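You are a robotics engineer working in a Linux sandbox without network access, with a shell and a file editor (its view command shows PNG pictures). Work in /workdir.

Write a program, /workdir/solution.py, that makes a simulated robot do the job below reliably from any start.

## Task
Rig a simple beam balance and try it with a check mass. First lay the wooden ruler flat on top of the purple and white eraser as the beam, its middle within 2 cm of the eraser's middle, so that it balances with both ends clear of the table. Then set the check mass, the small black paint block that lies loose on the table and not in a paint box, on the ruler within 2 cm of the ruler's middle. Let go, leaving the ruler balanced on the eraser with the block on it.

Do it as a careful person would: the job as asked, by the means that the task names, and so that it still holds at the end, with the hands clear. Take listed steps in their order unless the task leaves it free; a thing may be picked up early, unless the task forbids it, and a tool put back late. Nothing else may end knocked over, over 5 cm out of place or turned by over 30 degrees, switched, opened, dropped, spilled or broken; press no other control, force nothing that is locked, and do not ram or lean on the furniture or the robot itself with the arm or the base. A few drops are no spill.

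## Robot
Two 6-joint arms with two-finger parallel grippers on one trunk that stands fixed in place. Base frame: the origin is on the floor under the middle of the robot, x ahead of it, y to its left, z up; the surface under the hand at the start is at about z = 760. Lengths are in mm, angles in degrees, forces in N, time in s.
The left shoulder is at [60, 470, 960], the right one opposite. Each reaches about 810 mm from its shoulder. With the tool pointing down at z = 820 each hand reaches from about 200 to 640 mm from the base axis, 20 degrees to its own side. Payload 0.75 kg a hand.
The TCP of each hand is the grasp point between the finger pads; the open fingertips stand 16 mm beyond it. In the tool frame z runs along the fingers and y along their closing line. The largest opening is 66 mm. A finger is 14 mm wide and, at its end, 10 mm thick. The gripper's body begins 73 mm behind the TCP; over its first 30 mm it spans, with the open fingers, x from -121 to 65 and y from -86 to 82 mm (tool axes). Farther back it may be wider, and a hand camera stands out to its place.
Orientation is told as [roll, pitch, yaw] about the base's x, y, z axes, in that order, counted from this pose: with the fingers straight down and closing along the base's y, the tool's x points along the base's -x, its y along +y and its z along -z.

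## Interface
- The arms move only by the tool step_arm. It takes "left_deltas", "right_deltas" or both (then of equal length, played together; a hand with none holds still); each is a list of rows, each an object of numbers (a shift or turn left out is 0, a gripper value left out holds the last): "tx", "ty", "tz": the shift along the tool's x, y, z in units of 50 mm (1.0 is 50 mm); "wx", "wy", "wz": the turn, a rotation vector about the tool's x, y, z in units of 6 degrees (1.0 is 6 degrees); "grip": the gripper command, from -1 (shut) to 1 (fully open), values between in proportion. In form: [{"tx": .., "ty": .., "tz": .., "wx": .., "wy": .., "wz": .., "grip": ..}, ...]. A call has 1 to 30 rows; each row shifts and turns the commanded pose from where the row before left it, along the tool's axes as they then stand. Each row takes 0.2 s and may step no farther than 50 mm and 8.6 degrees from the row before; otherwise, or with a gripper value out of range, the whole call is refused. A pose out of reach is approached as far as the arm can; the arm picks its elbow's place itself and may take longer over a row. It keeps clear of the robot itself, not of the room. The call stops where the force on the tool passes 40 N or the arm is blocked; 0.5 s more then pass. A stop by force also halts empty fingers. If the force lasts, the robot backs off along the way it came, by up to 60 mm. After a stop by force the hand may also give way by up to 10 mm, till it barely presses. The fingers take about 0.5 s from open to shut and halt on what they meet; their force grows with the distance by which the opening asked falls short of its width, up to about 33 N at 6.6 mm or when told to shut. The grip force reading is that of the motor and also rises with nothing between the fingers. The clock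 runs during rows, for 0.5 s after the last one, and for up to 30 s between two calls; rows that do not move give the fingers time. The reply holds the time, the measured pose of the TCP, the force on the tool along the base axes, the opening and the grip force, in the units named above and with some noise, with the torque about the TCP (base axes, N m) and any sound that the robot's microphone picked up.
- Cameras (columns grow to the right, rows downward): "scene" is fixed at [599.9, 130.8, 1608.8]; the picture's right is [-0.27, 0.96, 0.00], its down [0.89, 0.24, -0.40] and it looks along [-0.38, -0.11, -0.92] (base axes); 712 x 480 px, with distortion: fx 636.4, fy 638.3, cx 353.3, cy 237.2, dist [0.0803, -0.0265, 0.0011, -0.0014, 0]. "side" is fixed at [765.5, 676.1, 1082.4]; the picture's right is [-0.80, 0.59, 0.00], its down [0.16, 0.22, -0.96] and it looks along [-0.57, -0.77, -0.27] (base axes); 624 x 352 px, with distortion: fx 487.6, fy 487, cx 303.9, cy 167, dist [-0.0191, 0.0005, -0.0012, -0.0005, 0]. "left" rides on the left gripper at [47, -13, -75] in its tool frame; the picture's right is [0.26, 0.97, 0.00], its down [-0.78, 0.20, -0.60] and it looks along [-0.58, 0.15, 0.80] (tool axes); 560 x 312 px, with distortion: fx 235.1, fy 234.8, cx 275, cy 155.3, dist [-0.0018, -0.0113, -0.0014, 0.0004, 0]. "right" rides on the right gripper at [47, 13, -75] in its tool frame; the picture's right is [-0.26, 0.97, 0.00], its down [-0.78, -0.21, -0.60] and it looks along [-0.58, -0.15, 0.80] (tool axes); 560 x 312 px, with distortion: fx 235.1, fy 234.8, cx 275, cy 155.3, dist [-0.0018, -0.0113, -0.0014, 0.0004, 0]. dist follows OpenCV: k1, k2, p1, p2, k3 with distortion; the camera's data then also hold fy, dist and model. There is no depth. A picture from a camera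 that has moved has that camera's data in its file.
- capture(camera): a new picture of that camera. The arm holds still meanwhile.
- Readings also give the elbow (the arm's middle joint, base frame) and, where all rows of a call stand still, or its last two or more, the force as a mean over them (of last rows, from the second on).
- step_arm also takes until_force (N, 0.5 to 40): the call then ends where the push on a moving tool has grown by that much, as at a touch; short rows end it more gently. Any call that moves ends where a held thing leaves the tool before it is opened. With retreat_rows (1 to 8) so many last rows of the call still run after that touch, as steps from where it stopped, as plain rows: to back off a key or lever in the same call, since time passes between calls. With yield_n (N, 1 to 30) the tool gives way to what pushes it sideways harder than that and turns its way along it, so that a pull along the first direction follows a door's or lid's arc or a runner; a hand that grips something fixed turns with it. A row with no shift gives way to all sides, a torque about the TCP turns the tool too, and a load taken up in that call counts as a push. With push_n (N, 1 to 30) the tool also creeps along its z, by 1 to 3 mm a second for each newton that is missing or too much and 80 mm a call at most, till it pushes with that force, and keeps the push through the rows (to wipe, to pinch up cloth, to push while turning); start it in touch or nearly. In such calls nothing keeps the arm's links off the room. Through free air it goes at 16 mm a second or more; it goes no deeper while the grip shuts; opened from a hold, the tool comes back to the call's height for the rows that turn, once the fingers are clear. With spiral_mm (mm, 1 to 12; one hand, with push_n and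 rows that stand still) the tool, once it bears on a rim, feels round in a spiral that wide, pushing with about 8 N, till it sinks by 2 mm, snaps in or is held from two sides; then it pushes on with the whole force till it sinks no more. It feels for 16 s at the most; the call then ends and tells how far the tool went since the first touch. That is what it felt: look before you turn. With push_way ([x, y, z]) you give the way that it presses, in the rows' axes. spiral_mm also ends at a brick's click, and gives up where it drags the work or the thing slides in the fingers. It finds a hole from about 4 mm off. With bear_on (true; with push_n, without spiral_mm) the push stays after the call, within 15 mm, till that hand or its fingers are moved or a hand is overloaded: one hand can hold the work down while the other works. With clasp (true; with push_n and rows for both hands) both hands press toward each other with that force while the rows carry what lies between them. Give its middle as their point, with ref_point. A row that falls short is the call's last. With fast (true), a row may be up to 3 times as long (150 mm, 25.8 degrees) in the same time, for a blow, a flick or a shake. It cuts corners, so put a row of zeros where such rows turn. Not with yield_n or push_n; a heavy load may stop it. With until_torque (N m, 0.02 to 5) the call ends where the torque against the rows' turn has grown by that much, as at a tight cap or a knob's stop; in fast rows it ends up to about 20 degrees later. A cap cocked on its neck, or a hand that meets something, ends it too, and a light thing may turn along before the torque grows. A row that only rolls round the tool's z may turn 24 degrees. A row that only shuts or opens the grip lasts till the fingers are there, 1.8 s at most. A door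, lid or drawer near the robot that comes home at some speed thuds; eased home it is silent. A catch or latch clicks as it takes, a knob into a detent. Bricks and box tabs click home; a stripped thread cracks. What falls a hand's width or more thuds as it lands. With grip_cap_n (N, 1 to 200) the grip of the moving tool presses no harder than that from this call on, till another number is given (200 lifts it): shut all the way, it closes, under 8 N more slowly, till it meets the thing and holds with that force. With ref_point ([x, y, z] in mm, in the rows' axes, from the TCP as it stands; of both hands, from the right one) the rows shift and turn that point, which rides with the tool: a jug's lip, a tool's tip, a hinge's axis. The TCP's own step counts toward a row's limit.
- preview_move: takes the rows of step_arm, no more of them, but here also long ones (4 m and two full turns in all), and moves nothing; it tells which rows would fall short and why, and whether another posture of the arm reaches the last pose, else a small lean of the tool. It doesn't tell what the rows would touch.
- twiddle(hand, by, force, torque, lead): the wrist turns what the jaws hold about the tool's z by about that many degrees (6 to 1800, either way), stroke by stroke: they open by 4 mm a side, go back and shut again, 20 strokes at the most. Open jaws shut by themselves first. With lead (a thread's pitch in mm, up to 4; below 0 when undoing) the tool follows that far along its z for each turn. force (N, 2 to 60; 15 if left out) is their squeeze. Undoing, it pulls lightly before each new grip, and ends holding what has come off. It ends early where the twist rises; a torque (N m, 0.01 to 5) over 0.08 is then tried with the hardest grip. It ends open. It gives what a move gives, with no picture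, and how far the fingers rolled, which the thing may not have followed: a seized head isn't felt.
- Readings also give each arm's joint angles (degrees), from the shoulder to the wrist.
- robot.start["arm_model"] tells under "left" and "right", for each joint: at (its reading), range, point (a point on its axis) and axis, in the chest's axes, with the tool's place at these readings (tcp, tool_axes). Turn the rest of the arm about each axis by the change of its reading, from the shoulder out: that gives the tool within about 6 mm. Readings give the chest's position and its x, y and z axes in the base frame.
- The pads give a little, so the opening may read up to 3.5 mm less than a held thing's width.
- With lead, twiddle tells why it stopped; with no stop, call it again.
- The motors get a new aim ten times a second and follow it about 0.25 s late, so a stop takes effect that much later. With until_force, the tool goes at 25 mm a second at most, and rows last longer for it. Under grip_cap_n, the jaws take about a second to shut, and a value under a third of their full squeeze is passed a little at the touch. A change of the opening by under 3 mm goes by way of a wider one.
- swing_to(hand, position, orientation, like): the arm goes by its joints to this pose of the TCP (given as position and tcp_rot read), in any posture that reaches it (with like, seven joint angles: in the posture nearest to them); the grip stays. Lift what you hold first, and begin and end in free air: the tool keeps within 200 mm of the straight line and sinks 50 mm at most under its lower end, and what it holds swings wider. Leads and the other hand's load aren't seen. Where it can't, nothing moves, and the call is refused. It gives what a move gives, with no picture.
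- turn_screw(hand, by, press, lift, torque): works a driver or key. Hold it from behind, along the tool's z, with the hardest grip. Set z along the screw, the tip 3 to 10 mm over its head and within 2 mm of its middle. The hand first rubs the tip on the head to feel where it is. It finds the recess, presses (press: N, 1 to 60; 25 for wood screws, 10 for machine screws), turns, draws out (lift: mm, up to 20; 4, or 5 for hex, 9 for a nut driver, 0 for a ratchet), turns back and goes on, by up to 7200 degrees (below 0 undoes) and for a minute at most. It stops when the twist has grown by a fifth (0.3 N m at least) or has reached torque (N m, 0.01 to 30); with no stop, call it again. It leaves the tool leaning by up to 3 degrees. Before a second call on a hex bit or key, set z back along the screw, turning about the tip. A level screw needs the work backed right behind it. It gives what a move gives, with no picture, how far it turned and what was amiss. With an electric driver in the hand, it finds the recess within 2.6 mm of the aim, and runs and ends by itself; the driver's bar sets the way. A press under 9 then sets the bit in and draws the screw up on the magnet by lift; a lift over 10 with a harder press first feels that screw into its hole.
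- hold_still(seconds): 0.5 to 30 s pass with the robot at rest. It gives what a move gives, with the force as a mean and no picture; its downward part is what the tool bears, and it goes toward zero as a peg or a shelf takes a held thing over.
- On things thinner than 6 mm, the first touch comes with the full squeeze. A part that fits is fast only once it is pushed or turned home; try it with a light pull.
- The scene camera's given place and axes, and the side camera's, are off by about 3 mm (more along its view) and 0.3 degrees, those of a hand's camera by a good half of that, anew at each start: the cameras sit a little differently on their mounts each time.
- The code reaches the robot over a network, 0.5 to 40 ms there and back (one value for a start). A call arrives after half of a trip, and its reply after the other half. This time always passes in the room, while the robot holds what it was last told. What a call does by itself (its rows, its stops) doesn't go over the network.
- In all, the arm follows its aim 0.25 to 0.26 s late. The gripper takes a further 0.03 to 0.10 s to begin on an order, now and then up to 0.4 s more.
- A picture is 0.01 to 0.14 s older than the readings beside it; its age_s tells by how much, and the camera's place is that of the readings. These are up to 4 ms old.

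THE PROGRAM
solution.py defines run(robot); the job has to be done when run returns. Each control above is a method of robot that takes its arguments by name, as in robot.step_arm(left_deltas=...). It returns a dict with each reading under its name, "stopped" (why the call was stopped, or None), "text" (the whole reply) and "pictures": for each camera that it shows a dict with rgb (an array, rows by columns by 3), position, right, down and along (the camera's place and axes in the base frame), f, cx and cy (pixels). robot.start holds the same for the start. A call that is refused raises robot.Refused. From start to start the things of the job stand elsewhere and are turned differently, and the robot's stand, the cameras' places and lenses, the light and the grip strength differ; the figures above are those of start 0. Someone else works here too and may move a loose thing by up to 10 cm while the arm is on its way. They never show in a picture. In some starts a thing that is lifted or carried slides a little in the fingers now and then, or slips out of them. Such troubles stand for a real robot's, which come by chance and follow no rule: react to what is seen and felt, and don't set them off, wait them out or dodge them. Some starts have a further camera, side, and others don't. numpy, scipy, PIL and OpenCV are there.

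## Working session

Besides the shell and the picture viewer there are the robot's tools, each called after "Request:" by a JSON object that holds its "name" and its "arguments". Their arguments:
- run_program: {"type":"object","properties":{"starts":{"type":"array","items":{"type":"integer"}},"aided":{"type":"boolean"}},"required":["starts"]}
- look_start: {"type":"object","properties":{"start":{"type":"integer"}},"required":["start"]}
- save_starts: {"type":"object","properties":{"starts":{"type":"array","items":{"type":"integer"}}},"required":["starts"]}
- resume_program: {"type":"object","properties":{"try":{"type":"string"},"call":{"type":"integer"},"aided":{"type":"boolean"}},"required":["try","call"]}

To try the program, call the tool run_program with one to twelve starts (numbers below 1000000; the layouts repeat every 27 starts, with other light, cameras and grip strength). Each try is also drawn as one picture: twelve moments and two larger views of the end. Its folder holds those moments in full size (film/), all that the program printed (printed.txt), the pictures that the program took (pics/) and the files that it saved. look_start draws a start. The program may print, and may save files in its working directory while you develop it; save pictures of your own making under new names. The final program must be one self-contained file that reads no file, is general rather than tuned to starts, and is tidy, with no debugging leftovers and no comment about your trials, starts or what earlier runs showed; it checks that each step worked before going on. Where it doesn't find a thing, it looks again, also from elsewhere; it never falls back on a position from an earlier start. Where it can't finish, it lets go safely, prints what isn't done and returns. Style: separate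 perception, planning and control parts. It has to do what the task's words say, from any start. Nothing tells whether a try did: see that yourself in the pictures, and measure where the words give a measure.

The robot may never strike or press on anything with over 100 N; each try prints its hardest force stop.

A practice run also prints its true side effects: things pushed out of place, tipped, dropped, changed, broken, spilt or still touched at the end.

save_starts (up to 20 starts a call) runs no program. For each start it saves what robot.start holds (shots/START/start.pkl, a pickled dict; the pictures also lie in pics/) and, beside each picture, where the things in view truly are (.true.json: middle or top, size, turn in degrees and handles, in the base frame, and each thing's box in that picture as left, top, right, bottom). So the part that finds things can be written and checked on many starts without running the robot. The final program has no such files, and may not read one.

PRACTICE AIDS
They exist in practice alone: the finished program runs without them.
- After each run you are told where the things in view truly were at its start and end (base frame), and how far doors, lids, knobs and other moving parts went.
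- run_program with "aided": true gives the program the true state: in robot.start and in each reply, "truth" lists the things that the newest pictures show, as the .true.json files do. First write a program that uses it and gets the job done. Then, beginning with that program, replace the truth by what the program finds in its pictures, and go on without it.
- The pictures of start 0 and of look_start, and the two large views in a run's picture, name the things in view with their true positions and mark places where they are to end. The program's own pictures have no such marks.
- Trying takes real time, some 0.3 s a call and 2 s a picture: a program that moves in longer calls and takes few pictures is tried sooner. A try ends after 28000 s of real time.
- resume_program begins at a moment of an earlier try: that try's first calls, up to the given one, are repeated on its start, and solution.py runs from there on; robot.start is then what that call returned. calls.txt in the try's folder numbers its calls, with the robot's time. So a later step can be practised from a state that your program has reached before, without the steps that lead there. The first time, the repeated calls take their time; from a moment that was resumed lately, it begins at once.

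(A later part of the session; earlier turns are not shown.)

```bash
cd /workdir && cat src/c_planning.py src/d_control.py
```

```text
# ======================================================================================== planning

TIPS_TO_WRIST = 216.0
WRIST_REACH = 586.0
PLATFORM_FRONT_X = 175.0
RELAY_COST = 8.0
VIEW_DISTANCE, VIEW_HEIGHT = 130.0, 80.0


@dataclass
class Grasp:
    """The hand's heading is `turn` from the thing's; it stands `offset` short of its middle and leans forward."""
    hand: str
    turn: float
    offset: float
    lean: float

    def width(self, thing):
        return thing.size[1] if self.turn % 180 == 0 else thing.size[0]

    def tips_pose(self, thing):
        """Where the fingertips' midpoint is when they are level with the thing's underside."""
        position = [*(-self.offset * direction(self.turn)), -thing.size[2] / 2]
        return thing.pose @ make_pose(position, turn("yz", [-self.lean, self.turn]) @ TOOL_DOWN)


@dataclass
class Transfer:
    grasp: Grasp
    target: Thing
    support: str


def grasp_choices(kind):
    """Rows of turn, offset and lean, and how much each is disliked."""
    if kind == "ruler":
        axes = (0, 180), np.arange(-60, 61, 10), np.arange(-12, 13, 4)
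    else:
        axes = (0, 90, 180, 270), (0,), np.arange(-15, 26, 5)
    rows = np.stack(np.meshgrid(*axes), axis=-1).reshape(-1, 3).astype(float)
    lean_cost = (rows[:, 2] / (6.0 if kind == "ruler" else 14.0)) ** 2
    return rows, (rows[:, 1] / 20) ** 2 + lean_cost + 0.3 * (rows[:, 0] % 180 != 0)


def points_about(xy, heading, local):
    """Points given along and across a heading, for any number of places; they get the last axis but one."""
    along, across = direction(heading)[..., None, :], direction(heading + 90.0)[..., None, :]
    return xy[..., None, :] + local[..., :1] * along + local[..., 1:] * across


def footprint(kind):
    length, width, _ = SIZES[kind]
    return np.array([[x, y] for x in np.linspace(-length / 2, length / 2, int(length / 12) + 1)
                     for y in (-width / 2, width / 2)])


def closeness(clutter, name, points, near, far):
    """1 where the points come within `near` of something, falling to 0 at `far`."""
    return ramp(clutter.gap(name, points).min(axis=-1), far, near) ** 2


class Planner:
    """Chooses hand, grasp and heading for moving one thing, by way of the table if no hand reaches both ends.

    A place is a row of x, y and the thing's heading.
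    """

    def __init__(self, clutter, kind):
        self.clutter, self.kind = clutter, kind
        self.others = [name for name in SIZES if name != kind]

    def hand_cost(self, hand, places, grasps, ignoring=()):
        """For every place and grasp: the cost of reaching it and of the room that the gripper needs."""
        turns, offsets, leans = grasps.T
        heading = wrap(places[:, 2:] + turns)
        tips = places[:, None, :2] - offsets[:, None] * direction(heading)
        wrist = tips - (TIPS_TO_WRIST * np.sin(np.radians(leans)))[:, None] * direction(heading) - SHOULDERS[hand][:2]
        reach = np.hypot(np.linalg.norm(wrist, axis=-1), 60.0)
        roll = heading - np.degrees(np.arctan2(wrist[..., 1], wrist[..., 0]))
        cost = 3 * ramp(reach, WRIST_REACH - 35, WRIST_REACH) ** 2 + 4 * ramp(np.abs(heading), 70, 130) ** 2
        half_width = np.where(turns % 180 == 0, SIZES[self.kind][1], SIZES[self.kind][0]) / 2
        fingers = np.array([[x, y] for x in (-7, 7) for y in (-1, 1)]) * np.stack(
            [np.ones_like(turns), half_width + 18], axis=-1)[:, None]
        fingers = points_about(tips, heading, fingers)
        for name in ["low"] + [other for other in self.others if other not in ignoring]:
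            cost += 12 * closeness(self.clutter, name, fingers, 0, 18)
        body = points_about(tips, heading, np.array([[120, 0], [60, -85], [60, 85], [-65, 0]]))
        cost += closeness(self.clutter, "tall", body, 0, 30)
        cost += 10 * ramp(body[..., 0].min(axis=-1), PLATFORM_FRONT_X + 10, PLATFORM_FRONT_X - 60) * (np.abs(leans) > 5)
        return np.where((reach > WRIST_REACH) | (np.abs(roll) > 162) | (np.abs(heading) > 130), np.inf, cost)

    def lying_cost(self, places, ignoring=()):
        """How little room the thing would have at each place."""
        points = points_about(places[:, :2], places[:, 2], footprint(self.kind))
        cost = 1.5 * closeness(self.clutter, "doubtful", points, 0, 15)
        cost += 15 * closeness(self.clutter, "low", points, 0, 25) + 30 * closeness(self.clutter, "tall", points, 5, 35)
        for name in self.others:
            if name not in ignoring:
                cost += 30 * closeness(self.clutter, name, points, 0, 30) + 2 * closeness(self.clutter, name, points, 0, 80)
        return cost + 50 * ramp(points[..., 0].min(axis=-1), PLATFORM_FRONT_X + 35, PLATFORM_FRONT_X + 10)

    def carrying_cost(self, start, places, grasps):
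        """For every place and grasp: the turn on the way there and what the thing would sweep over."""
        cost = np.zeros((len(places), len(grasps)))
        share = np.linspace(0.1, 0.9, 9)
        for grasp_turn in np.unique(grasps[:, 0]):
            swing = wrap(places[:, 2] + grasp_turn) - wrap(start[2] + grasp_turn)
            xy = start[:2] + share[:, None] * (places[:, None, :2] - start[:2])
            points = points_about(xy, start[2] + share * swing[:, None], footprint(self.kind)[[0, 1, -2, -1]])
            points = points.reshape(len(places), -1, 2)
            swept = 20 * closeness(self.clutter, "tall", points, 5, 30)
            swept += 50 * ramp(points[..., 0].min(axis=-1), PLATFORM_FRONT_X + 25, PLATFORM_FRONT_X + 5)
            cost[:, grasps[:, 0] == grasp_turn] = (swept + (swing / 120) ** 2)[:, None]
        return cost

    def goal_places(self, support):
        """Centred on the support; lying along it gives the widest base to rest on."""
        headings = support.heading + np.arange(0.0, 360.0, 5.0)
        places = np.column_stack([np.tile(support.centre[:2], (len(headings), 1)), headings])
        cost = 2 * np.sin(np.radians(headings - support.heading)) ** 2
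        return places, cost + self.lying_cost(places, ignoring=(support.kind, "eraser"))

    def table_places(self):
        """Places on the table between the arms, no nearer to its edge than things already lie."""
        nearest = np.clip(min(thing.centre[0] for thing in self.clutter.things.values()), 310, 350)
        axes = np.arange(nearest, 460, 15), np.arange(-150, 151, 15), np.arange(0, 360, 15)
        places = np.stack(np.meshgrid(*axes), axis=-1).reshape(-1, 3).astype(float)
        cost = RELAY_COST + self.lying_cost(places)
        if self.kind == "ruler":
            cost += 2 * np.cos(np.radians(places[:, 2])) ** 2
        return places[cost < RELAY_COST + 20], cost[cost < RELAY_COST + 20]

    def viewpoints(self, thing):
        """For each hand, the better first: a pose from which its camera sees the thing from the side."""
        turns = np.arange(0.0, 360.0, 15.0)
        stances = np.column_stack([turns, np.full_like(turns, VIEW_DISTANCE), np.zeros_like(turns)])
        place = np.array([[*thing.centre[:2], thing.heading]])
        tips = thing.centre[:2] - VIEW_DISTANCE * direction(thing.heading + turns)
        dislike = (4 * np.cos(np.radians(turns)) ** 2 + 50 * closeness(self.clutter, "tall", tips[:, None], 30, 70)
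                   + 50 * ramp(tips[:, 0], PLATFORM_FRONT_X + 65, PLATFORM_FRONT_X + 35))
        costs = {hand: dislike + self.hand_cost(hand, place, stances, SIZES)[0] for hand in HANDS}
        level = lying(thing.kind, thing.centre, thing.heading, TABLE_Z + VIEW_HEIGHT)
        return [(hand, Grasp(hand, *stances[costs[hand].argmin()]).tips_pose(level))
                for hand in sorted(HANDS, key=lambda hand: costs[hand].min()) if costs[hand].min() < 40]

    def plan(self, thing, support, held=None):
        """The next move of a thing toward its support, or just to a free place if that is None."""
        grasps, dislike = grasp_choices(self.kind)
        start = np.array([*thing.centre[:2], thing.heading])
        spots, spot_cost = self.table_places()
        options = []
        if support is None:
            spot_cost = spot_cost + 30 * closeness(self.clutter, self.kind, points_about(
                spots[:, :2], spots[:, 2], footprint(self.kind)), 0, 50)
        else:
            goals, goal_cost = self.goal_places(support)
            on_goal = (support.kind, "eraser")
            finish = {hand: (self.hand_cost(hand, goals, grasps, on_goal) + goal_cost[:, None]).min(axis=0) + dislike
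                      for hand in HANDS}
            spot_cost = spot_cost + np.min([(self.hand_cost(hand, spots, grasps) + finish[hand]).min(axis=1)
                                            for hand in HANDS], axis=0)
            options.append((goals, goal_cost, on_goal, support.top, support.kind))
        options.append((spots, spot_cost, (), TABLE_Z, "table"))

        if held is not None:
            grasps, dislike = np.array([[held.turn, held.offset, held.lean]]), np.zeros(1)
        best_cost, best = np.inf, None
        for hand in HANDS if held is None else (held.hand,):
            taking = dislike + (self.hand_cost(hand, start[None], grasps)[0] if held is None else 0.0)
            for places, place_cost, ignoring, level, name in options:
                cost = (taking + place_cost[:, None] + self.hand_cost(hand, places, grasps, ignoring)
                        + self.carrying_cost(start, places, grasps))
                if cost.size and cost.min() < best_cost:
                    place, grasp = np.unravel_index(cost.argmin(), cost.shape)
                    best_cost = cost.min()
                    best = Transfer(Grasp(hand, *grasps[grasp]),
                                    lying(self.kind, places[place], places[place, 2], level), name)
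        self.cost = best_cost  # DEV
        return best


# ========================================================================================= control

PARKING = {"left": np.array([300.0, 510.0, 1000.0]), "right": np.array([300.0, -510.0, 1000.0])}
TRAVEL_Z = TABLE_Z + 130.0
SINK_STEP = 2.0
STIFFNESS = 1.0  # N per mm, up and down at the hand


class Interrupted(Exception):
    """A step did not go as planned; the job looks again and takes it from there."""


def roll_pitch_yaw(pose):
    return Rotation.from_matrix(pose[:3, :3] @ TOOL_DOWN).as_euler("xyz", degrees=True)


def at_height(pose, z):
    return shifted(pose, [0.0, 0.0, z - pose[2, 3]])


def tcp_of(tips):
    return shifted(tips, -TCP_TO_TIPS * tips[:3, 2])


def row_between(start, end):
    """The step_arm row that takes the fingertips from one pose to another."""
    step = np.linalg.inv(tcp_of(start)) @ tcp_of(end)
    values = [*(step[:3, 3] / 50.0), *(Rotation.from_matrix(step[:3, :3]).as_rotvec(degrees=True) / 6.0)]
    return dict(zip(("tx", "ty", "tz", "wx", "wy", "wz"), map(float, values)))


class Arm:
    """One arm, steered by the pose of the midpoint of its fingertips in the scene camera's map."""

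    def __init__(self, robot, hand):
        self.robot, self.hand = robot, hand
        self.error = np.zeros(6)
        self.located_at = None
        self.holding = False
        self._note(robot.start)

    def _note(self, reply):
        tcp = make_pose(reply[f"{self.hand}_position"], turn("xyz", reply[f"{self.hand}_tcp_rot"]) @ TOOL_DOWN)
        self.reading = shifted(tcp, TCP_TO_TIPS * tcp[:3, 2])
        self.gap = reply[f"{self.hand}_finger_gap"]
        self.support = reply.get(f"{self.hand}_mean force", reply[f"{self.hand}_ft_force"])[2]

    @property
    def pose(self):
        return nudged(self.reading, self.error)

    @property
    def height(self):
        return self.pose[2, 3]

    def play(self, rows):
        for first in range(0, len(rows), 30):
            try:
                reply = self.robot.step_arm(**{f"{self.hand}_deltas": rows[first:first + 30]})
            except self.robot.Refused as reason:
                raise Interrupted(f"a move of the {self.hand} hand was refused: {reason}") from reason
            self._note(reply)
            dev_step(self, reply, len(rows))  # DEV
            if self.holding and self.gap < 6.0:
                self.holding = False
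                raise Interrupted(f"the {self.hand} hand has lost its load")
            if reply["stopped"]:
                raise Interrupted(f"the {self.hand} hand was stopped: {reply['stopped']}")

    def move(self, goal, stride=35.0):
        """One smooth straight move. Where the joints' friction turns round, it ends up to 2 cm off in height."""
        start, goal = self.reading, nudged(goal, -self.error)
        shift, swing = goal[:3, 3] - start[:3, 3], roll_pitch_yaw(goal) - roll_pitch_yaw(start)
        count = int(1.5 * max(np.linalg.norm(shift) / stride, np.linalg.norm(swing) / (stride / 5))) + 1
        share = np.linspace(0.0, 1.0, count + 1)
        path = [make_pose(start[:3, 3] + s * shift, turn("xyz", roll_pitch_yaw(start) + s * swing) @ TOOL_DOWN)
                for s in share * share * (3 - 2 * share)]
        self.play([row_between(a, b) for a, b in zip(path, path[1:])] + [{}])

    def travel(self, goal):
        """Go up, across and down, clear of everything on the table."""
        if np.linalg.norm(goal[:2, 3] - self.pose[:2, 3]) > 30:
            if self.height < TRAVEL_Z - 25:
                self.move(at_height(self.pose, TRAVEL_Z))
            self.move(at_height(goal, max(TRAVEL_Z, goal[2, 3])))
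        self.move(goal)

    def park(self):
        if np.linalg.norm(self.pose[:3, 3] - PARKING[self.hand]) > 40:
            self.travel(make_pose(PARKING[self.hand], TOOL_DOWN))

    def is_over(self, line, tolerance):
        return (np.linalg.norm(line[:2, 3] - self.pose[:2, 3]) < tolerance
                and np.linalg.norm(rotation_between(self.pose, line)) < 0.5 * tolerance)

    def approach(self, line, height):
        """Come down to a height on the vertical through a pose. A little too low is left as it is."""
        for _ in range(6):
            if self.height < height + 3.0 and self.is_over(line, 2.0):
                return
            self.move(at_height(line, np.clip(self.height, height - 4.0, height)), stride=20.0)
        if self.height > height + 8.0 or not self.is_over(line, 6.0):
            raise Interrupted(f"the {self.hand} hand cannot get where it should")

    def sink(self, line, lowest):
        """Go down in small steps until something bears the hand or it is this low. Returns whether something does."""
        lag, free = 0.0, self.support
        while self.height > lowest:
            before = self.height
            self.move(at_height(line, before - SINK_STEP))
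            short = SINK_STEP - (before - self.height)
            lag = max(0.0, lag + short - 0.2)
            if short < SINK_STEP / 2:
                free = max(free, self.support)
            if lag > 16.0 or (lag > 5.0 and self.support > max(free, 4.0) + 3.0):
                return True
        return False

    def ease_off(self, support=-1.0):
        """Stop pressing down, without moving: only the shoulder's aim goes up, within the play of its friction."""
        lever = self.reading[:3, 3] - SHOULDERS[self.hand]
        rise = np.clip((self.support - support) / STIFFNESS, 0.0, 18.0)
        swing = np.cross(lever, [0.0, 0.0, 1.0]) * rise / (lever[:2] @ lever[:2])
        self.move(nudged(self.pose, np.concatenate([np.cross(swing, lever), np.degrees(swing)])))

    def rise(self, height):
        """Go straight up to a height. Small steps keep the hand from swerving while the friction turns round."""
        line = self.pose
        self.ease_off(support=-4.0)
        step = np.clip((height - line[2, 3]) / 2, 1.5, 4.0)
        for _ in range(16):
            if self.height > min(height - 1.0, line[2, 3] + 4.0):
                break
            self.move(at_height(line, self.height + step))
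        if self.height < height - 3.0:
            self.move(at_height(line, height), stride=15.0)

    def set_opening(self, opening, rows=1):
        if opening > 0:
            self.holding = False
        openings = np.linspace(self.gap, opening, rows + 1)[1:]
        self.play([{"grip": float(np.clip(2 * value / FULL_OPENING - 1, -1, 1))} for value in openings] + [{}, {}])

    def look(self, scene, things):
        """Take a picture, and learn from it how far the hand truly is from its reading."""
        reply = self.robot.capture(camera=self.hand)
        view = View(reply["pictures"][self.hand])
        mount = np.linalg.inv(self.reading) @ view.pose
        view.pose = self.pose @ mount
        view.mark_off_table(things)
        near = self.located_at is not None and np.linalg.norm(self.reading[:3] - self.located_at[:3]) < 50
        view.located = locate_camera(view, scene, near)
        if view.located:
            true = view.pose @ np.linalg.inv(mount)
            self.error = np.concatenate([true[:3, 3] - self.reading[:3, 3], rotation_between(self.reading, true)])
            self.located_at = self.reading
        dev_look(self, reply, view, things)  # DEV
        return view
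```

```bash
cd /workdir && cat src/e_job.py dev/build.py dev/hooks.py
```

```text
# ============================================================================================= job

HOVER_HEIGHT = 70.0
CARRY_Z = TABLE_Z + 38.0
BEAM_Z = TABLE_Z + SIZES["eraser"][2]
CENTRED = 15.0
ROUNDS = 14
LOOKOUTS = [(hand, make_pose([x, side * y, TABLE_Z + 190.0], turn("z", side * heading) @ TOOL_DOWN))
            for x, y, heading in ((300.0, 60.0, -20.0), (380.0, 280.0, -90.0), (300.0, 200.0, 20.0))
            for hand, side in zip(HANDS, (1, -1))]


class CannotFinish(Exception):
    """Nothing more can be done for the job."""


class Job:
    def __init__(self, robot):
        self.robot = robot
        self.arms = {hand: Arm(robot, hand) for hand in HANDS}
        self.scene = None
        self.things = {}

    # --- Looking.

    def scene_view(self):
        reply = self.robot.capture(camera="scene")
        dev_scene(reply)  # DEV
        return View(reply["pictures"]["scene"])

    def planner(self, kind):
        return Planner(Clutter(self.scene, self.things), kind)

    def look_from(self, hand, pose):
        """Bring a hand to a pose, with the other one out of its way, and take a located picture there."""
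        for other in HANDS:
            if other != hand:
                self.arms[other].park()
        self.arms[hand].travel(pose)
        return self.arms[hand].look(self.scene, self.things.values())

    def search(self, kind):
        """Look with the hands' cameras for a thing that the scene camera does not show."""
        for hand, pose in LOOKOUTS:
            view = self.look_from(hand, pose)
            found = find_thing(view, kind) if view.located else None
            if found is not None:
                self.things[kind] = found
                return
        raise CannotFinish(f"the {kind} is nowhere to be seen")

    def survey(self):
        """Find all things anew. Only an eraser that the ruler hides is taken to be where it was last seen."""
        for arm in self.arms.values():
            arm.park()
        self.scene = self.scene_view()
        last_seen = self.things.get("eraser")
        found = {kind: find_thing(self.scene, kind) for kind in SIZES}
        self.things = {kind: thing for kind, thing in found.items() if thing is not None}
        self.scene.mark_off_table(self.things.values())
        if "ruler" not in self.things:
            self.search("ruler")
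        ruler = self.things["ruler"]
        if "eraser" not in self.things and last_seen is not None and ruler.is_near(last_seen, 8.0):
            self.things["eraser"] = last_seen
        if any(kind not in self.things or ruler.is_near(self.things[kind], 8.0) for kind in ("eraser", "block")):
            self.inspect()

    def inspect(self):
        """Look at the ruler from the side, to learn how it and the block lie in height."""
        for hand, pose in self.planner("ruler").viewpoints(self.things["ruler"]):
            view = self.look_from(hand, pose)
            ruler, shares = fit_level([self.scene, view], self.things["ruler"])
            dev_thing("inspect", ruler, shares)  # DEV
            if view.located and shares.min() > 0.5:
                break
        else:
            raise Interrupted("it is not to be seen how the ruler lies")
        for level in (TABLE_Z, BEAM_Z):
            if ruler.lies_flat_at(level):
                ruler = lying("ruler", self.scene.at_level(ruler, level).centre, ruler.heading, level)
        self.things["ruler"] = ruler
        if "block" in self.things and ruler.is_near(self.things["block"], 8.0):
            block, shares = fit_level([self.scene, view], self.things["block"])
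            dev_thing("inspect", block, shares)  # DEV
            if block.bottom > TABLE_Z + 2.5:
                self.things["block"] = lying("block", block.centre, block.heading, block.bottom)

    def confirm(self, arm, kind):
        """Measure a thing afresh from close by. It must still be about where it was."""
        views = [arm.look(self.scene, self.things.values())]
        if not views[0].located and arm.height > TABLE_Z + 50.0:
            raise Interrupted(f"the {arm.hand} hand's camera does not find its place")
        if kind == "ruler":
            views.append(self.scene_view())
        thing, shares = fit_thing(views, self.things[kind], SAME_LEVEL)
        dev_thing("confirm", thing, shares)  # DEV
        if shares.mean() < 0.6:
            raise Interrupted(f"the {kind} is no longer where it was")
        self.things[kind] = thing
        return thing

    def check_carry(self, arm, transfer, hold):
        """See how the load sits in the fingers, and that its support is still in place. Returns the new hold."""
        kind = transfer.target.kind
        others = [thing for thing in self.things.values() if thing.kind != kind]
        views = [arm.look(self.scene, others + [Thing(kind, arm.pose @ hold)]), self.scene_view()]
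        load, shares = fit_thing(views if kind == "ruler" else views[:1], Thing(kind, arm.pose @ hold), IN_HAND, 15.0)
        dev_thing("held", load, shares)  # DEV
        dev_hold(np.linalg.inv(arm.pose) @ load.pose)  # DEV
        if kind == "ruler":
            for view in views:
                eraser = find_thing(view.behind(load), "eraser")
                known = self.things.get("eraser")
                if eraser is not None and (known is None or eraser.distance_to(known) > 8.0):
                    self.things["eraser"] = eraser
                    raise Interrupted("the eraser has been moved")
            return np.linalg.inv(arm.pose) @ load.pose if shares.mean() > 0.6 else hold
        if transfer.support == "ruler":
            beam, shares = fit_thing(views, self.things["ruler"], SAME_LEVEL)
            dev_thing("beam", beam, shares)  # DEV
            if shares.mean() < 0.6:
                del self.things["ruler"]
                raise Interrupted("the ruler is no longer where it was")
        return hold

    # --- Handling.

    def pick(self, kind, grasp):
        """Take a thing up. Returns its pose in the fingertips' frame."""
        def line():
            thing = self.things[kind]
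            return grasp.tips_pose(lying(kind, thing.centre, thing.heading, floor))

        arm, thing = self.arms[grasp.hand], self.things[kind]
        floor = TABLE_Z if kind == "ruler" else thing.bottom
        corner = FINGER_WIDTH / 2 * abs(np.sin(np.radians(grasp.lean)))
        self.arms[HANDS[1 - HANDS.index(grasp.hand)]].park()
        arm.travel(at_height(line(), floor + HOVER_HEIGHT))
        self.confirm(arm, kind)
        arm.set_opening(grasp.width(thing) + 24.0)
        for clearance in (32.0, 10.0):
            arm.approach(line(), thing.top + corner + clearance)
        self.confirm(arm, kind)
        arm.approach(line(), floor + corner + 10.0)
        if floor > TABLE_Z:
            arm.sink(line(), floor + corner + 5.0)
        elif not arm.sink(line(), floor - 8.0):
            raise Interrupted("the fingers do not find the table")
        elif arm.height > thing.top + corner + 3.0:
            raise Interrupted(f"something is in the fingers' way to the {kind}")
        elif kind == "block":
            arm.rise(arm.height + 3.0)
        else:
            arm.ease_off(support=3.0)
        thing = self.confirm(arm, kind)
        arm.set_opening(0.0, rows=4)
        if abs(arm.gap - grasp.width(thing) + 1.5) > 4.0:
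            raise Interrupted(f"the fingers have missed the {kind}")
        arm.holding = True
        hold = np.linalg.inv(arm.pose) @ thing.pose
        hold[1, 3] = 0.0
        dev_hold(hold)  # DEV
        return hold

    def put(self, transfer, hold):
        """Carry the load over its target, set it down by touch and let go."""
        arm, target = self.arms[transfer.grasp.hand], transfer.target
        goal = target.pose @ np.linalg.inv(hold)
        carrying = goal[2, 3] + CARRY_Z - target.bottom
        arm.rise(carrying)
        arm.move(at_height(goal, carrying), stride=20.0)
        for clearance in (CARRY_Z - target.bottom, 10.0):
            arm.approach(goal, goal[2, 3] + clearance)
            hold = self.check_carry(arm, transfer, hold)
            goal = target.pose @ np.linalg.inv(hold)
        arm.approach(goal, goal[2, 3] + 7.0)
        if not arm.sink(goal, goal[2, 3] - 6.0):
            self.things.pop(transfer.support, None)
            raise Interrupted(f"the {target.kind} finds nothing to rest on")
        print("   touched", arm.pose[:3, 3] - goal[:3, 3])  # DEV
        self.let_go(arm)

    @staticmethod
    def let_go(arm):
        arm.ease_off()
        width = arm.gap
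        arm.set_opening(width + 8.0, rows=2)
        arm.set_opening(width + 24.0, rows=2)
        arm.rise(arm.height + 50.0)
        arm.set_opening(FULL_OPENING)

    def shift(self, kind, support):
        """Move a thing onto its support or a stage nearer to it; without a support, to a free place."""
        origin = self.things[kind]
        transfer = self.planner(kind).plan(origin, self.things.get(support))
        if transfer is None:
            raise CannotFinish(f"neither hand can move the {kind}")
        dev_plan(transfer)  # DEV
        grasp, arm = transfer.grasp, self.arms[transfer.grasp.hand]
        hold = self.pick(kind, grasp)
        for _ in range(4):
            try:
                return self.put(transfer, hold)
            except Interrupted as reason:
                if not arm.holding:
                    raise
                print(f"Planning anew: {reason}.")
            transfer = None
            if support in self.things:
                transfer = self.planner(kind).plan(Thing(kind, arm.pose @ hold), self.things[support], grasp)
            if transfer is None:
                transfer = Transfer(grasp, lying(kind, origin.centre, origin.heading), "table")
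            dev_plan(transfer)  # DEV
        raise Interrupted(f"the {kind} cannot be set down as planned")

    def back_off(self):
        """Set down what a hand still holds, where it is, and raise the open hands."""
        for arm in self.arms.values():
            for _ in range(3):
                try:
                    if arm.holding:
                        arm.sink(arm.pose, TABLE_Z - 5.0)
                    if arm.holding or arm.height < TABLE_Z + 50.0:
                        self.let_go(arm)
                    elif arm.gap < FULL_OPENING - 3.0:
                        arm.set_opening(FULL_OPENING)
                    break
                except Interrupted as reason:
                    print(f"While backing off: {reason}.")

    # --- Deciding.

    def beam_is_rigged(self):
        ruler, eraser = self.things["ruler"], self.things.get("eraser")
        return eraser is not None and ruler.lies_flat_at(BEAM_Z) and ruler.distance_to(eraser) < CENTRED

    def block_is_on_ruler(self):
        ruler, block = self.things["ruler"], self.things.get("block")
        return block is not None and ruler.gap_to(block.centre[:2]) == 0.0 and block.bottom > ruler.bottom - 4.0

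    def next_move(self):
        """The thing to move and its support (None: a free place), or None if the job is done."""
        ruler = self.things["ruler"]
        if self.beam_is_rigged():
            if "block" not in self.things:
                self.search("block")
            done = self.block_is_on_ruler() and self.things["block"].distance_to(ruler) < CENTRED
            return None if done else ("block", "ruler")
        if self.block_is_on_ruler():
            return "block", None
        if not ruler.lies_flat_at(TABLE_Z):
            return "ruler", None
        if "eraser" not in self.things:
            self.search("eraser")
        return "ruler", "eraser"

    def work(self):
        for _ in range(ROUNDS):
            try:
                self.survey()
                move = self.next_move()
                if move is None:
                    return
                self.shift(*move)
            except Interrupted as reason:
                print(f"Looking again: {reason}.")
                self.back_off()
        raise CannotFinish("too many attempts have gone wrong")

    def run(self):
        try:
            self.work()
            ruler = self.things["ruler"]
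            print(f"Done: the ruler is balanced {ruler.distance_to(self.things['eraser']):.0f} mm off the eraser's "
                  f"middle, with the block {ruler.distance_to(self.things['block']):.0f} mm off its own.")
        except CannotFinish as reason:
            rigged = "ruler" in self.things and self.beam_is_rigged()
            print(f"Not done, as {reason}: " + ("the block is not set on the balanced ruler." if rigged else
                                                "the ruler is not balanced on the eraser, nor the block set on it."))
        self.back_off()
        for arm in self.arms.values():
            try:
                arm.park()
            except Interrupted as reason:
                print(f"Not parked: {reason}.")


def run(robot):
    try:  # DEV
        Job(robot).run()
    finally:  # DEV
        dev_save()  # DEV
import glob, sys, re
s=''.join(open(f).read() for f in sorted(glob.glob('/workdir/src/*.py')))
if 'final' in sys.argv:
    s=s.replace("    try:  # DEV\n        Job(robot).run()\n","    Job(robot).run()\n")
    s=''.join(l for l in s.splitlines(True) if not l.rstrip().endswith('# DEV'))
else: s+=open('/workdir/dev/hooks.py').read()
open('/workdir/solution.py','w').write(s); compile(s,'solution.py','exec')


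import pickle
np.set_printoptions(suppress=True, linewidth=220, precision=1, floatmode='fixed')
DEV_LOG = []
DEV_LINES = []
import builtins
def print(*a):
    line = ' '.join(map(str, a)); DEV_LINES.append(line)
    if not line.startswith((' ', 'PLAN')): builtins.print(line[:150])
DEV_NAMES = {'ruler': 'ruler', 'eraser': 'eraser', 'lamp black paint pan': 'block'}
DEV_LAST = {}
def dev_truth(reply):
    for t in reply.get('truth', []) or []:
        if t['name'] in DEV_NAMES and t['centre'][1] < 480 and t['centre'][0] < 640:
            v = (t['centre'], t['yaw'], t['tilt'])
            if DEV_LAST.get(t['name']) != v:
                DEV_LAST[t['name']] = v; print('      TRUE', DEV_NAMES[t['name']], *v)
def dev_step(arm, reply, n):
    print('   .', arm.hand[0], reply['time_s'], 'n', n, arm.pose[:3, 3], roll_pitch_yaw(arm.pose), 'F', reply[arm.hand + '_ft_force'], 'T', reply[arm.hand + '_torque'], 'gap', arm.gap, reply[arm.hand + '_finger_force'], reply['stopped'] or '', [l for l in reply['text'].split('\n') if 'sound' in l or 'heard' in l or 'short' in l] or '')
    dev_truth(reply)
def dev_look(arm, reply, view, things):
    print('  LOOK', len(DEV_LOG), arm.hand, view.located, *view.quality, 'err', arm.error, 'at', arm.pose[:3, 3])
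    dev_truth(reply)
    DEV_LOG.append(dict(cam=arm.hand, pic=dict(reply['pictures'][arm.hand]), truth=reply.get('truth'), pose=view.pose, tips=arm.pose, reading=arm.reading, gap=arm.gap, things=[(t.kind, t.pose) for t in things], holding=arm.holding))
def dev_scene(reply):
    print('  SCENE', len(DEV_LOG)); dev_truth(reply)
    DEV_LOG.append(dict(cam='scene', pic=dict(reply['pictures']['scene']), truth=reply.get('truth')))
def dev_thing(tag, thing, shares, *more):
    print('  ', tag.upper(), thing.kind, thing.centre, f'hd {thing.heading:.1f} tilt {thing.tilt:.1f}', [round(float(s), 2) for s in shares], *[round(m, 2) for m in more])
def dev_hold(hold):
    print('   HOLD', hold[:3, 3], Rotation.from_matrix(hold[:3, :3]).as_euler('xyz', degrees=True))
def dev_save():
    pickle.dump(DEV_LOG, open('log.pkl', 'wb')); open('dev.txt', 'w').write('\n'.join(DEV_LINES) + '\n')
def dev_plan(t):
    print('PLAN', t.target.kind, t.grasp.hand, 'turn/offset/lean', t.grasp.turn, t.grasp.offset, t.grasp.lean, '->', t.support, t.target.centre, round(t.target.heading))
```

```bash
cd /workdir && ls runs runs/006* | head -80; cat dev/t_log.py dev/t_insp.py dev/load.py dev/t_find.py; grep -v '^   \. ' runs/006_start4/printed.txt | cut -c1-170 | head -120
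```

```text
runs:
003_start0
004_start22
005_start22
005_start5
006_start0
006_start1
006_start10
006_start4

runs/006_start0:
calls.txt
film
film.png
log.pkl
pics
printed.txt
solution.py

runs/006_start1:
calls.txt
film
film.png
log.pkl
pics
printed.txt
solution.py

runs/006_start10:
calls.txt
film
film.png
log.pkl
pics
printed.txt
solution.py

runs/006_start4:
calls.txt
film
film.png
log.pkl
pics
printed.txt
solution.py
exec(open('/workdir/dev/load.py').read())
def load(run): return pickle.load(open(f'/workdir/runs/{run}/log.pkl','rb'))
def view_of(e):
    v=View(e['pic'])
    if 'pose' in e: v.pose=e['pose']
    return v
def show(run,idx,out,cols=3):
    L=load(run); t=[cv2.resize(np.ascontiguousarray(L[i]['pic']['rgb'][...,::-1]),(560,340)) for i in idx]
    for im,i in zip(t,idx): cv2.putText(im,str(i),(5,20),0,0.7,(0,0,255),2)
    while len(t)%cols: t.append(t[0]*0)
    cv2.imwrite(out,np.vstack([np.hstack(t[i:i+cols]) for i in range(0,len(t),cols)]))
if __name__=='__main__': show(sys.argv[1],list(map(int,sys.argv[2:])),'/workdir/v/log.png',min(3,len(sys.argv)-2))
import sys; sys.path.insert(0,'/workdir/dev')
from t_log import *
import re
for run in sys.argv[1:]:
    L=load(run)
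    f=f'/workdir/runs/{run}/'+('dev.txt' if glob.glob(f'/workdir/runs/{run}/dev.txt') else 'printed.txt')
    lines=open(f).read().split('\n'); 
    for n,l in enumerate(lines):
        if 'INSPECT ruler' in l:
            i=[int(x.split()[1]) for x in lines[:n] if x.startswith('  LOOK')][-1]
            j=max(k for k in range(i) if L[k]['cam']=='scene')
            sc,v=view_of(L[j]),view_of(L[i])
            g=Thing('ruler',dict(L[i]['things'])['ruler'])
            r,sh=fit_level([sc,v],g)
            tr=[t for t in L[i]['truth'] if t['name']=='ruler'] if L[i]['truth'] else []
            print(run,i,r.centre,'slope %.2f roll %.2f'%tuple(np.degrees(np.arcsin(r.pose[2,:2]))),sh,[(t['centre'],t['tilt']) for t in tr])
import glob, pickle, json, sys, time, numpy as np
np.set_printoptions(suppress=True,linewidth=220,precision=2)
exec(''.join(open(f).read() for f in sorted(glob.glob('/workdir/src/*.py'))))
NAMES={'ruler':'ruler','eraser':'eraser','block':'lamp black paint pan'}
def true_things(lst):
    t={x['name']:x for x in lst}; out={}
    for k,n in NAMES.items():
        if n in t:
            out[k]=lying(k,t[n]['centre'],t[n]['yaw']+(90 if k=='block' else 0),t[n]['foot_top_z'][0]); out[k].raw=t[n]
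    return out
def dev_thing(*a): pass
exec(open('/workdir/dev/load.py').read())
last={}
def dev_thing(tag,t,sh,sc): last['v']=(sh[0],sc)
for i in map(int,sys.argv[1:]):
    s=pickle.load(open(f'shots/{i}/start.pkl','rb')); v=View(s['pictures']['scene'])
    T=true_things(json.load(open(f'shots/{i}/pics/000_scene.true.json'))['things']); o=f'{i:3d} '; t0=time.time()
    for k in SIZES:
        last.clear(); g=find_thing(v,k)
        if g is None: o+=f'{k} NONE {last} | '; continue
        if k not in T: o+=f'{k} FALSE {last} | '; continue
        d=g.centre[:2]-T[k].centre[:2]
        o+=f"{k} {last['v'][1]:.2f} {last['v'][0]:.2f} d {d[0]:5.1f} {d[1]:5.1f} {wrap(2*(g.heading-T[k].heading))/2:5.1f}{'!!!' if np.linalg.norm(d)>20 else ''}| "
    print(o,round(time.time()-t0,1))
      TRUE ruler [359.0, 145.0, 761.0] 109.0 0
      TRUE eraser [467.0, 38.0, 766.0] -138.0 0
      TRUE block [367.0, -218.0, 765.0] -22.0 0
  SCENE 0
   FIND ruler [367.3 144.9 761.5] hd 109.1 tilt 0.0 [0.96] 0.96
   FIND eraser [477.1  37.9 766.0] hd -138.9 tilt 0.0 [1.0] 0.82
   FIND block [ 374.3 -220.3  765.0] hd 69.2 tilt 0.0 [1.0] 0.98
PLAN ruler left turn/offset/lean 180.0 20.0 4.0 -> eraser [477.1  37.9 773.5] 116
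  LOOK 1 left True (np.float64(0.93), np.float64(0.02), 2) err [10.0  0.7  0.1  2.9 -2.8 -1.7] at [373.5 159.9 835.2]
  SCENE 2
   CONFIRM ruler [366.9 144.5 761.5] hd 109.0 tilt 0.0 [1.0, 0.98]
      TRUE ruler [376.0, 81.0, 761.0] 109.0 0
  LOOK 3 left True (np.float64(0.77), np.float64(0.11), 2) err [ 8.1  0.9 -1.3  2.7 -2.3 -2.4] at [357.8 164.2 770.3]
  SCENE 4
   CONFIRM ruler [362.2 143.1 761.5] hd 109.1 tilt 0.0 [0.59, 0.36]
Looking again: the ruler is no longer where it was.
  SCENE 5
   FIND ruler [384.2  80.7 761.5] hd 109.1 tilt 0.0 [1.0] 1.0
   FIND eraser [477.1  38.0 766.0] hd -139.0 tilt 0.0 [1.0] 0.82
   FIND block [ 374.3 -220.3  765.0] hd 69.4 tilt 0.0 [1.0] 0.98
PLAN ruler left turn/offset/lean 180.0 20.0 4.0 -> eraser [477.1  38.0 773.5] 121
  LOOK 6 left True (np.float64(0.93), np.float64(0.02), 2) err [ 9.2  0.2 -1.3  2.9 -3.0 -1.4] at [380.4  95.1 831.1]
  SCENE 7
   CONFIRM ruler [383.8  80.2 761.5] hd 109.0 tilt 0.0 [1.0, 1.0]
  LOOK 8 left True (np.float64(0.89), np.float64(0.07), 2) err [ 8.5  0.1 -1.8  2.7 -2.8 -1.9] at [375.3  99.1 773.6]
  SCENE 9
   CONFIRM ruler [383.7  80.2 761.5] hd 109.0 tilt 0.0 [1.0, 1.0]
  LOOK 10 left True (np.float64(0.82), np.float64(0.09), 0) err [ 7.7 -0.2 -1.9  2.8 -2.7 -2.0] at [377.1  97.8 761.6]
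  SCENE 11
   CONFIRM ruler [383.5  80.3 761.5] hd 109.1 tilt 0.0 [1.0, 1.0]
      TRUE ruler [375.0, 81.0, 762.0] 109.0 0
   HOLD [-18.8   0.0   1.4] [179.9   4.3  -0.6]
      TRUE ruler [373.0, 81.0, 762.0] 109.0 0
      TRUE ruler [372.0, 83.0, 762.0] 109.0 1
      TRUE ruler [375.0, 81.0, 765.0] 109.0 0
      TRUE ruler [378.0, 78.0, 772.0] 109.0 1
      TRUE ruler [375.0, 83.0, 797.0] 109.0 0
      TRUE ruler [472.0, 32.0, 820.0] 122.0 1
      TRUE ruler [471.0, 37.0, 801.0] 122.0 1
      TRUE ruler [470.0, 40.0, 795.0] 122.0 2
      TRUE ruler [471.0, 38.0, 794.0] 122.0 2
  LOOK 12 left True (np.float64(0.93), np.float64(0.04), 2) err [ 9.5 -1.4 -1.6  3.4 -3.0 -0.5] at [470.2  53.4 796.4]
  SCENE 13
      TRUE ruler [471.0, 39.0, 794.0] 122.0 2
   HELD ruler [478.7  38.0 794.9] hd 122.2 tilt 1.5 [1.0, 1.0]
   HOLD [-17.4  -1.1   2.7] [-180.0    5.4   -0.0]
      TRUE ruler [469.0, 37.0, 773.0] 121.0 0
Looking again: the left hand has lost its load.
  SCENE 14
   FIND ruler [481.1  41.0 761.5] hd 120.8 tilt 0.0 [0.72] 0.67
   FIND block [ 374.3 -220.3  765.0] hd 69.6 tilt 0.0 [1.0] 0.98
  LOOK 15 right True (np.float64(0.93), np.float64(0.01), 2) err [ 4.9 -1.9 -0.5  1.7  1.5 -2.4] at [376.8 -24.3 841.5]
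   INSPECT ruler [476.6  36.5 773.5] hd 120.4 tilt 0.8 [0.93, 0.93]
PLAN block right turn/offset/lean 270.0 0.0 25.0 -> ruler [476.6  36.5 780.0] 130
  LOOK 16 right True (np.float64(0.9), np.float64(0.03), 2) err [ 2.5 -7.1 -3.4  1.9  0.9 -3.0] at [ 373.4 -225.6  838.5]
   CONFIRM block [ 374.3 -220.0  765.0] hd 67.8 tilt 0.0 [1.0]
  LOOK 17 right True (np.float64(0.98), np.float64(0.09), 2) err [ 2.9 -8.2 -3.3  1.8  0.8 -3.2] at [ 374.3 -221.7  781.8]
   CONFIRM block [ 374.3 -220.9  765.0] hd 68.2 tilt 0.0 [0.87]
  LOOK 18 right True (np.float64(0.93), np.float64(0.16), 0) err [ 3.3 -8.5 -3.3  1.7  0.8 -3.3] at [ 375.2 -221.0  764.5]
   CONFIRM block [ 374.4 -221.0  765.0] hd 68.6 tilt 0.0 [0.72]
      TRUE block [368.0, -217.0, 766.0] -22.0 0
   HOLD [ 0.6  0.0 -0.3] [-155.0    0.1   89.3]
      TRUE block [368.0, -217.0, 768.0] -21.0 0
      TRUE block [370.0, -217.0, 772.0] -22.0 0
      TRUE block [366.0, -216.0, 802.0] -22.0 0
      TRUE block [474.0, 46.0, 821.0] 42.0 2
      TRUE block [474.0, 43.0, 805.0] 41.0 2
  LOOK 19 right True (np.float64(0.95), np.float64(0.06), 2) err [ 8.2 -3.7 -0.6  2.1  1.7 -2.1] at [483.0  42.1 807.0]
  SCENE 20
   HELD block [485.3  43.8 802.4] hd 131.7 tilt 3.9 [0.73]
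   HOLD [-0.7 -0.3  5.5] [-155.1    2.9   90.7]
   BEAM ruler [476.6  36.2 773.5] hd 120.8 tilt 0.0 [0.9, 0.89]
      TRUE block [469.0, 35.0, 779.0] 40.0 0
      TRUE block [468.0, 36.0, 779.0] 40.0 0
  LOOK 21 right True (np.float64(0.95), np.float64(0.11), 0) err [ 8.2 -4.5 -0.6  2.2  1.8 -2.1] at [476.9  34.8 781.7]
  SCENE 22
   HELD block [487.3  28.5 775.4] hd 130.1 tilt 2.0 [0.33]
   HOLD [ -1.0 -11.5   7.4] [-154.9    1.7   90.3]
   BEAM ruler [476.2  36.2 773.5] hd 120.7 tilt 0.0 [0.64, 0.92]
      TRUE block [468.0, 37.0, 780.0] 40.0 0
      TRUE block [470.0, 40.0, 783.0] 40.0 1
      TRUE block [469.0, 40.0, 782.0] 40.0 1
      TRUE block [468.0, 39.0, 779.0] 40.0 1
      TRUE block [467.0, 40.0, 780.0] 40.0 1
      TRUE block [469.0, 39.0, 780.0] 40.0 1
      TRUE block [469.0, 39.0, 780.0] 39.0 1
      TRUE block [469.0, 39.0, 779.0] 40.0 1
      TRUE block [470.0, 39.0, 779.0] 40.0 1
   touched [1.3 0.9 1.9]
      TRUE block [470.0, 40.0, 779.0] 40.0 1
      TRUE block [470.0, 40.0, 779.0] 40.0 0
  SCENE 23
   FIND ruler [481.0  40.9 761.5] hd 120.8 tilt 0.0 [0.71] 0.58
   FIND block [486.1  40.7 765.0] hd 128.8 tilt 0.0 [1.0] 0.89
  LOOK 24 right True (np.float64(0.92), np.float64(0.01), 2) err [ 4.7 -1.8 -1.0  1.7  1.6 -2.3] at [367.0 -20.7 844.5]
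   INSPECT ruler [476.2  36.4 774.1] hd 120.6 tilt 0.9 [0.89, 0.89]
   INSPECT block [478.4  38.7 780.2] hd 129.4 tilt 1.1 [0.98, 0.87]
Done: the ruler is balanced 2 mm off the eraser's middle, with the block 3 mm off its own.
```

```bash
cd /workdir && awk '/HOLD \[ 0.6/{f=1} f{print} /SCENE 23/{exit}' runs/006_start4/printed.txt | cut -c1-150
```

```text
   HOLD [ 0.6  0.0 -0.3] [-155.0    0.1   89.3]
   . r 166.8 n 2 [ 374.8 -220.4  765.0] [  0.2 -25.0 -22.2] F [1.1, 2.1, -1.5] T [0.02, -0.01, 0.02] gap 30.5 31.0  
   . r 167.7 n 2 [ 375.3 -220.7  767.3] [  0.2 -24.9 -22.0] F [0.1, 0.2, -9.4] T [0.36, -0.03, 0.22] gap 30.5 31.2  
      TRUE block [368.0, -217.0, 768.0] -21.0 0
   . r 168.6 n 2 [ 376.5 -221.0  770.9] [  0.3 -25.3 -22.2] F [1.6, -0.5, -8.1] T [0.39, 0.05, 0.16] gap 30.5 30.2  
      TRUE block [370.0, -217.0, 772.0] -22.0 0
   . r 170.1 n 5 [ 373.9 -220.8  802.1] [  0.1 -25.0 -22.3] F [-0.2, -1.8, -9.8] T [0.34, -0.1, 0.23] gap 30.5 30.4  
      TRUE block [366.0, -216.0, 802.0] -22.0 0
   . r 175.7 n 25 [478.6  40.5 818.4] [  0.4 -26.4  39.7] F [-17.2, -22.4, -0.1] T [0.29, -0.27, 0.03] gap 30.5 30.6  
      TRUE block [474.0, 46.0, 821.0] 42.0 2
   . r 176.8 n 3 [478.1  37.3 804.3] [  0.1 -24.9  39.9] F [-8.7, -11.3, 3.0] T [-0.06, -0.02, -0.02] gap 30.4 29.9  
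      TRUE block [474.0, 43.0, 805.0] 41.0 2
  LOOK 19 right True (np.float64(0.95), np.float64(0.06), 2) err [ 8.2 -3.7 -0.6  2.1  1.7 -2.1] at [483.0  42.1 807.0]
  SCENE 20
   HELD block [485.3  43.8 802.4] hd 131.7 tilt 3.9 [0.73]
   HOLD [-0.7 -0.3  5.5] [-155.1    2.9   90.7]
   BEAM ruler [476.6  36.2 773.5] hd 120.8 tilt 0.0 [0.9, 0.89]
   . r 179.0 n 3 [477.9  33.9 781.4] [  0.1 -24.2  39.5] F [10.8, 14.2, 2.9] T [-0.28, 0.33, -0.03] gap 30.4 30.5  
      TRUE block [469.0, 35.0, 779.0] 40.0 0
   . r 179.9 n 2 [476.9  35.6 781.7] [  0.1 -24.4  39.6] F [3.1, 3.8, -1.7] T [0.03, 0.04, 0.01] gap 30.4 31.0  
      TRUE block [468.0, 36.0, 779.0] 40.0 0
  LOOK 21 right True (np.float64(0.95), np.float64(0.11), 0) err [ 8.2 -4.5 -0.6  2.2  1.8 -2.1] at [476.9  34.8 781.7]
  SCENE 22
   HELD block [487.3  28.5 775.4] hd 130.1 tilt 2.0 [0.33]
   HOLD [ -1.0 -11.5   7.4] [-154.9    1.7   90.3]
   BEAM ruler [476.2  36.2 773.5] hd 120.7 tilt 0.0 [0.64, 0.92]
   . r 181.3 n 2 [476.3  35.9 782.1] [  0.1 -24.6  39.5] F [-1.0, -1.0, -0.6] T [-0.04, 0.13, 0.01] gap 30.4 30.9  
      TRUE block [468.0, 37.0, 780.0] 40.0 0
   . r 182.2 n 2 [478.6  38.6 785.1] [  0.2 -25.5  39.6] F [7.7, 8.3, -0.3] T [-0.29, 0.25, -0.13] gap 30.4 29.6  
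      TRUE block [470.0, 40.0, 783.0] 40.0 1
   . r 183.1 n 2 [477.9  38.3 784.1] [  0.4 -25.4  39.5] F [9.9, 12.8, -0.2] T [-0.41, 0.18, -0.03] gap 30.4 30.1  
      TRUE block [469.0, 40.0, 782.0] 40.0 1
   . r 184.0 n 2 [476.9  37.2 781.7] [  0.2 -25.1  39.6] F [3.0, 2.8, -1.8] T [0.35, -0.15, 0.05] gap 30.4 29.7  
      TRUE block [468.0, 39.0, 779.0] 40.0 1
   . r 185.0 n 2 [476.7  37.3 781.7] [  0.1 -25.1  39.6] F [-1.3, -2.8, -0.1] T [0.24, -0.08, 0.04] gap 30.4 30.0  
   . r 185.9 n 2 [475.1  38.1 782.0] [  0.6 -24.9  40.0] F [-13.6, -17.1, 0.8] T [0.17, -0.22, 0.03] gap 30.4 29.8  
      TRUE block [467.0, 40.0, 780.0] 40.0 1
   . r 186.8 n 2 [477.4  37.2 782.5] [  0.3 -25.1  39.5] F [-3.2, -3.9, 2.0] T [-0.2, 0.18, -0.05] gap 30.4 30.2  
      TRUE block [469.0, 39.0, 780.0] 40.0 1
   . r 187.7 n 2 [477.6  37.5 782.6] [  0.3 -25.0  39.4] F [-15.1, -22.0, 1.7] T [0.3, -0.27, 0.06] gap 30.4 30.5  
      TRUE block [469.0, 39.0, 780.0] 39.0 1
   . r 188.7 n 2 [477.3  37.4 781.8] [  0.3 -25.0  39.4] F [-0.2, -0.5, 3.9] T [-0.37, 0.25, -0.07] gap 30.4 30.4  
   . r 189.6 n 2 [477.6  37.3 781.7] [  0.1 -25.0  39.7] F [-10.0, -11.9, 5.3] T [-0.12, 0.25, -0.13] gap 30.4 30.3  
      TRUE block [469.0, 39.0, 779.0] 40.0 1
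   . r 190.5 n 2 [478.4  37.9 782.0] [ -0.0 -25.3  39.9] F [1.1, 1.2, 6.5] T [-0.28, 0.38, -0.12] gap 30.4 30.4  
      TRUE block [470.0, 39.0, 779.0] 40.0 1
   touched [1.3 0.9 1.9]
   . r 191.4 n 2 [478.7  38.3 781.9] [  0.1 -25.5  39.9] F [7.9, 10.5, 3.0] T [-0.11, 0.15, -0.05] gap 30.4 30.6  
      TRUE block [470.0, 40.0, 779.0] 40.0 1
   . r 193.2 n 4 [478.6  37.9 781.3] [  0.1 -25.3  39.8] F [-4.3, -4.7, 1.4] T [0.3, -0.26, 0.06] gap 38.5 0.1  
      TRUE block [470.0, 40.0, 779.0] 40.0 0
   . r 194.7 n 4 [477.8  37.7 779.0] [  0.2 -25.4  39.8] F [7.0, 11.2, 1.3] T [-0.38, 0.18, -0.06] gap 54.0 0.0  
   . r 195.6 n 2 [477.1  36.7 778.6] [  0.2 -25.1  39.9] F [3.0, 4.1, -0.6] T [-0.3, 0.14, -0.06] gap 54.0 0.0  
   . r 196.5 n 2 [478.3  37.6 779.3] [  0.1 -25.5  40.0] F [10.3, 15.2, -1.5] T [-0.21, 0.24, -0.05] gap 54.0 0.1  
   . r 197.5 n 2 [478.3  37.5 779.3] [  0.1 -25.5  40.0] F [11.1, 14.5, -5.5] T [0.33, -0.19, 0.07] gap 54.0 0.0  
   . r 198.4 n 2 [476.7  35.0 778.3] [ -0.1 -24.6  39.5] F [5.1, 5.1, -6.6] T [0.22, -0.08, 0.06] gap 54.0 0.0  
   . r 199.3 n 2 [476.8  37.6 780.5] [  0.4 -25.3  39.8] F [15.8, 25.0, -5.9] T [-0.39, 0.22, -0.09] gap 54.0 0.0  
   . r 200.2 n 2 [476.9  35.9 780.5] [ -0.0 -25.0  40.0] F [2.4, 1.8, -7.6] T [0.34, -0.17, 0.1] gap 54.0 0.2  
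   . r 201.2 n 2 [477.5  37.6 784.3] [  0.3 -25.3  39.8] F [-1.4, -2.2, -8.1] T [0.27, -0.29, 0.01] gap 54.0 0.1  
   . r 202.9 n 6 [478.2  37.1 828.7] [  0.2 -25.5  39.7] F [-1.8, -0.9, -8.2] T [0.32, -0.27, 0.05] gap 54.0 0.0  
   . r 204.2 n 3 [479.1  37.5 832.8] [  0.1 -25.9  39.6] F [-1.1, -0.9, -6.3] T [0.29, -0.25, 0.1] gap 66.0 0.2  
   . r 205.5 n 4 [478.2  38.3 885.9] [  0.1 -25.5  39.5] F [-0.4, -1.1, -8.2] T [0.27, -0.29, 0.04] gap 66.0 0.0  
   . r 211.5 n 27 [ 300.0 -510.3  996.2] [ 3.1 -0.9  0.2] F [-0.8, 1.8, -9.2] T [0.02, -0.38, -0.07] gap 66.0 0.1  
   . r 212.4 n 2 [ 299.7 -511.4  999.3] [ 0.3 -0.0 -0.1] F [-0.5, -1.5, -9.0] T [0.02, -0.43, 0.04] gap 66.0 0.0  
  SCENE 23
```

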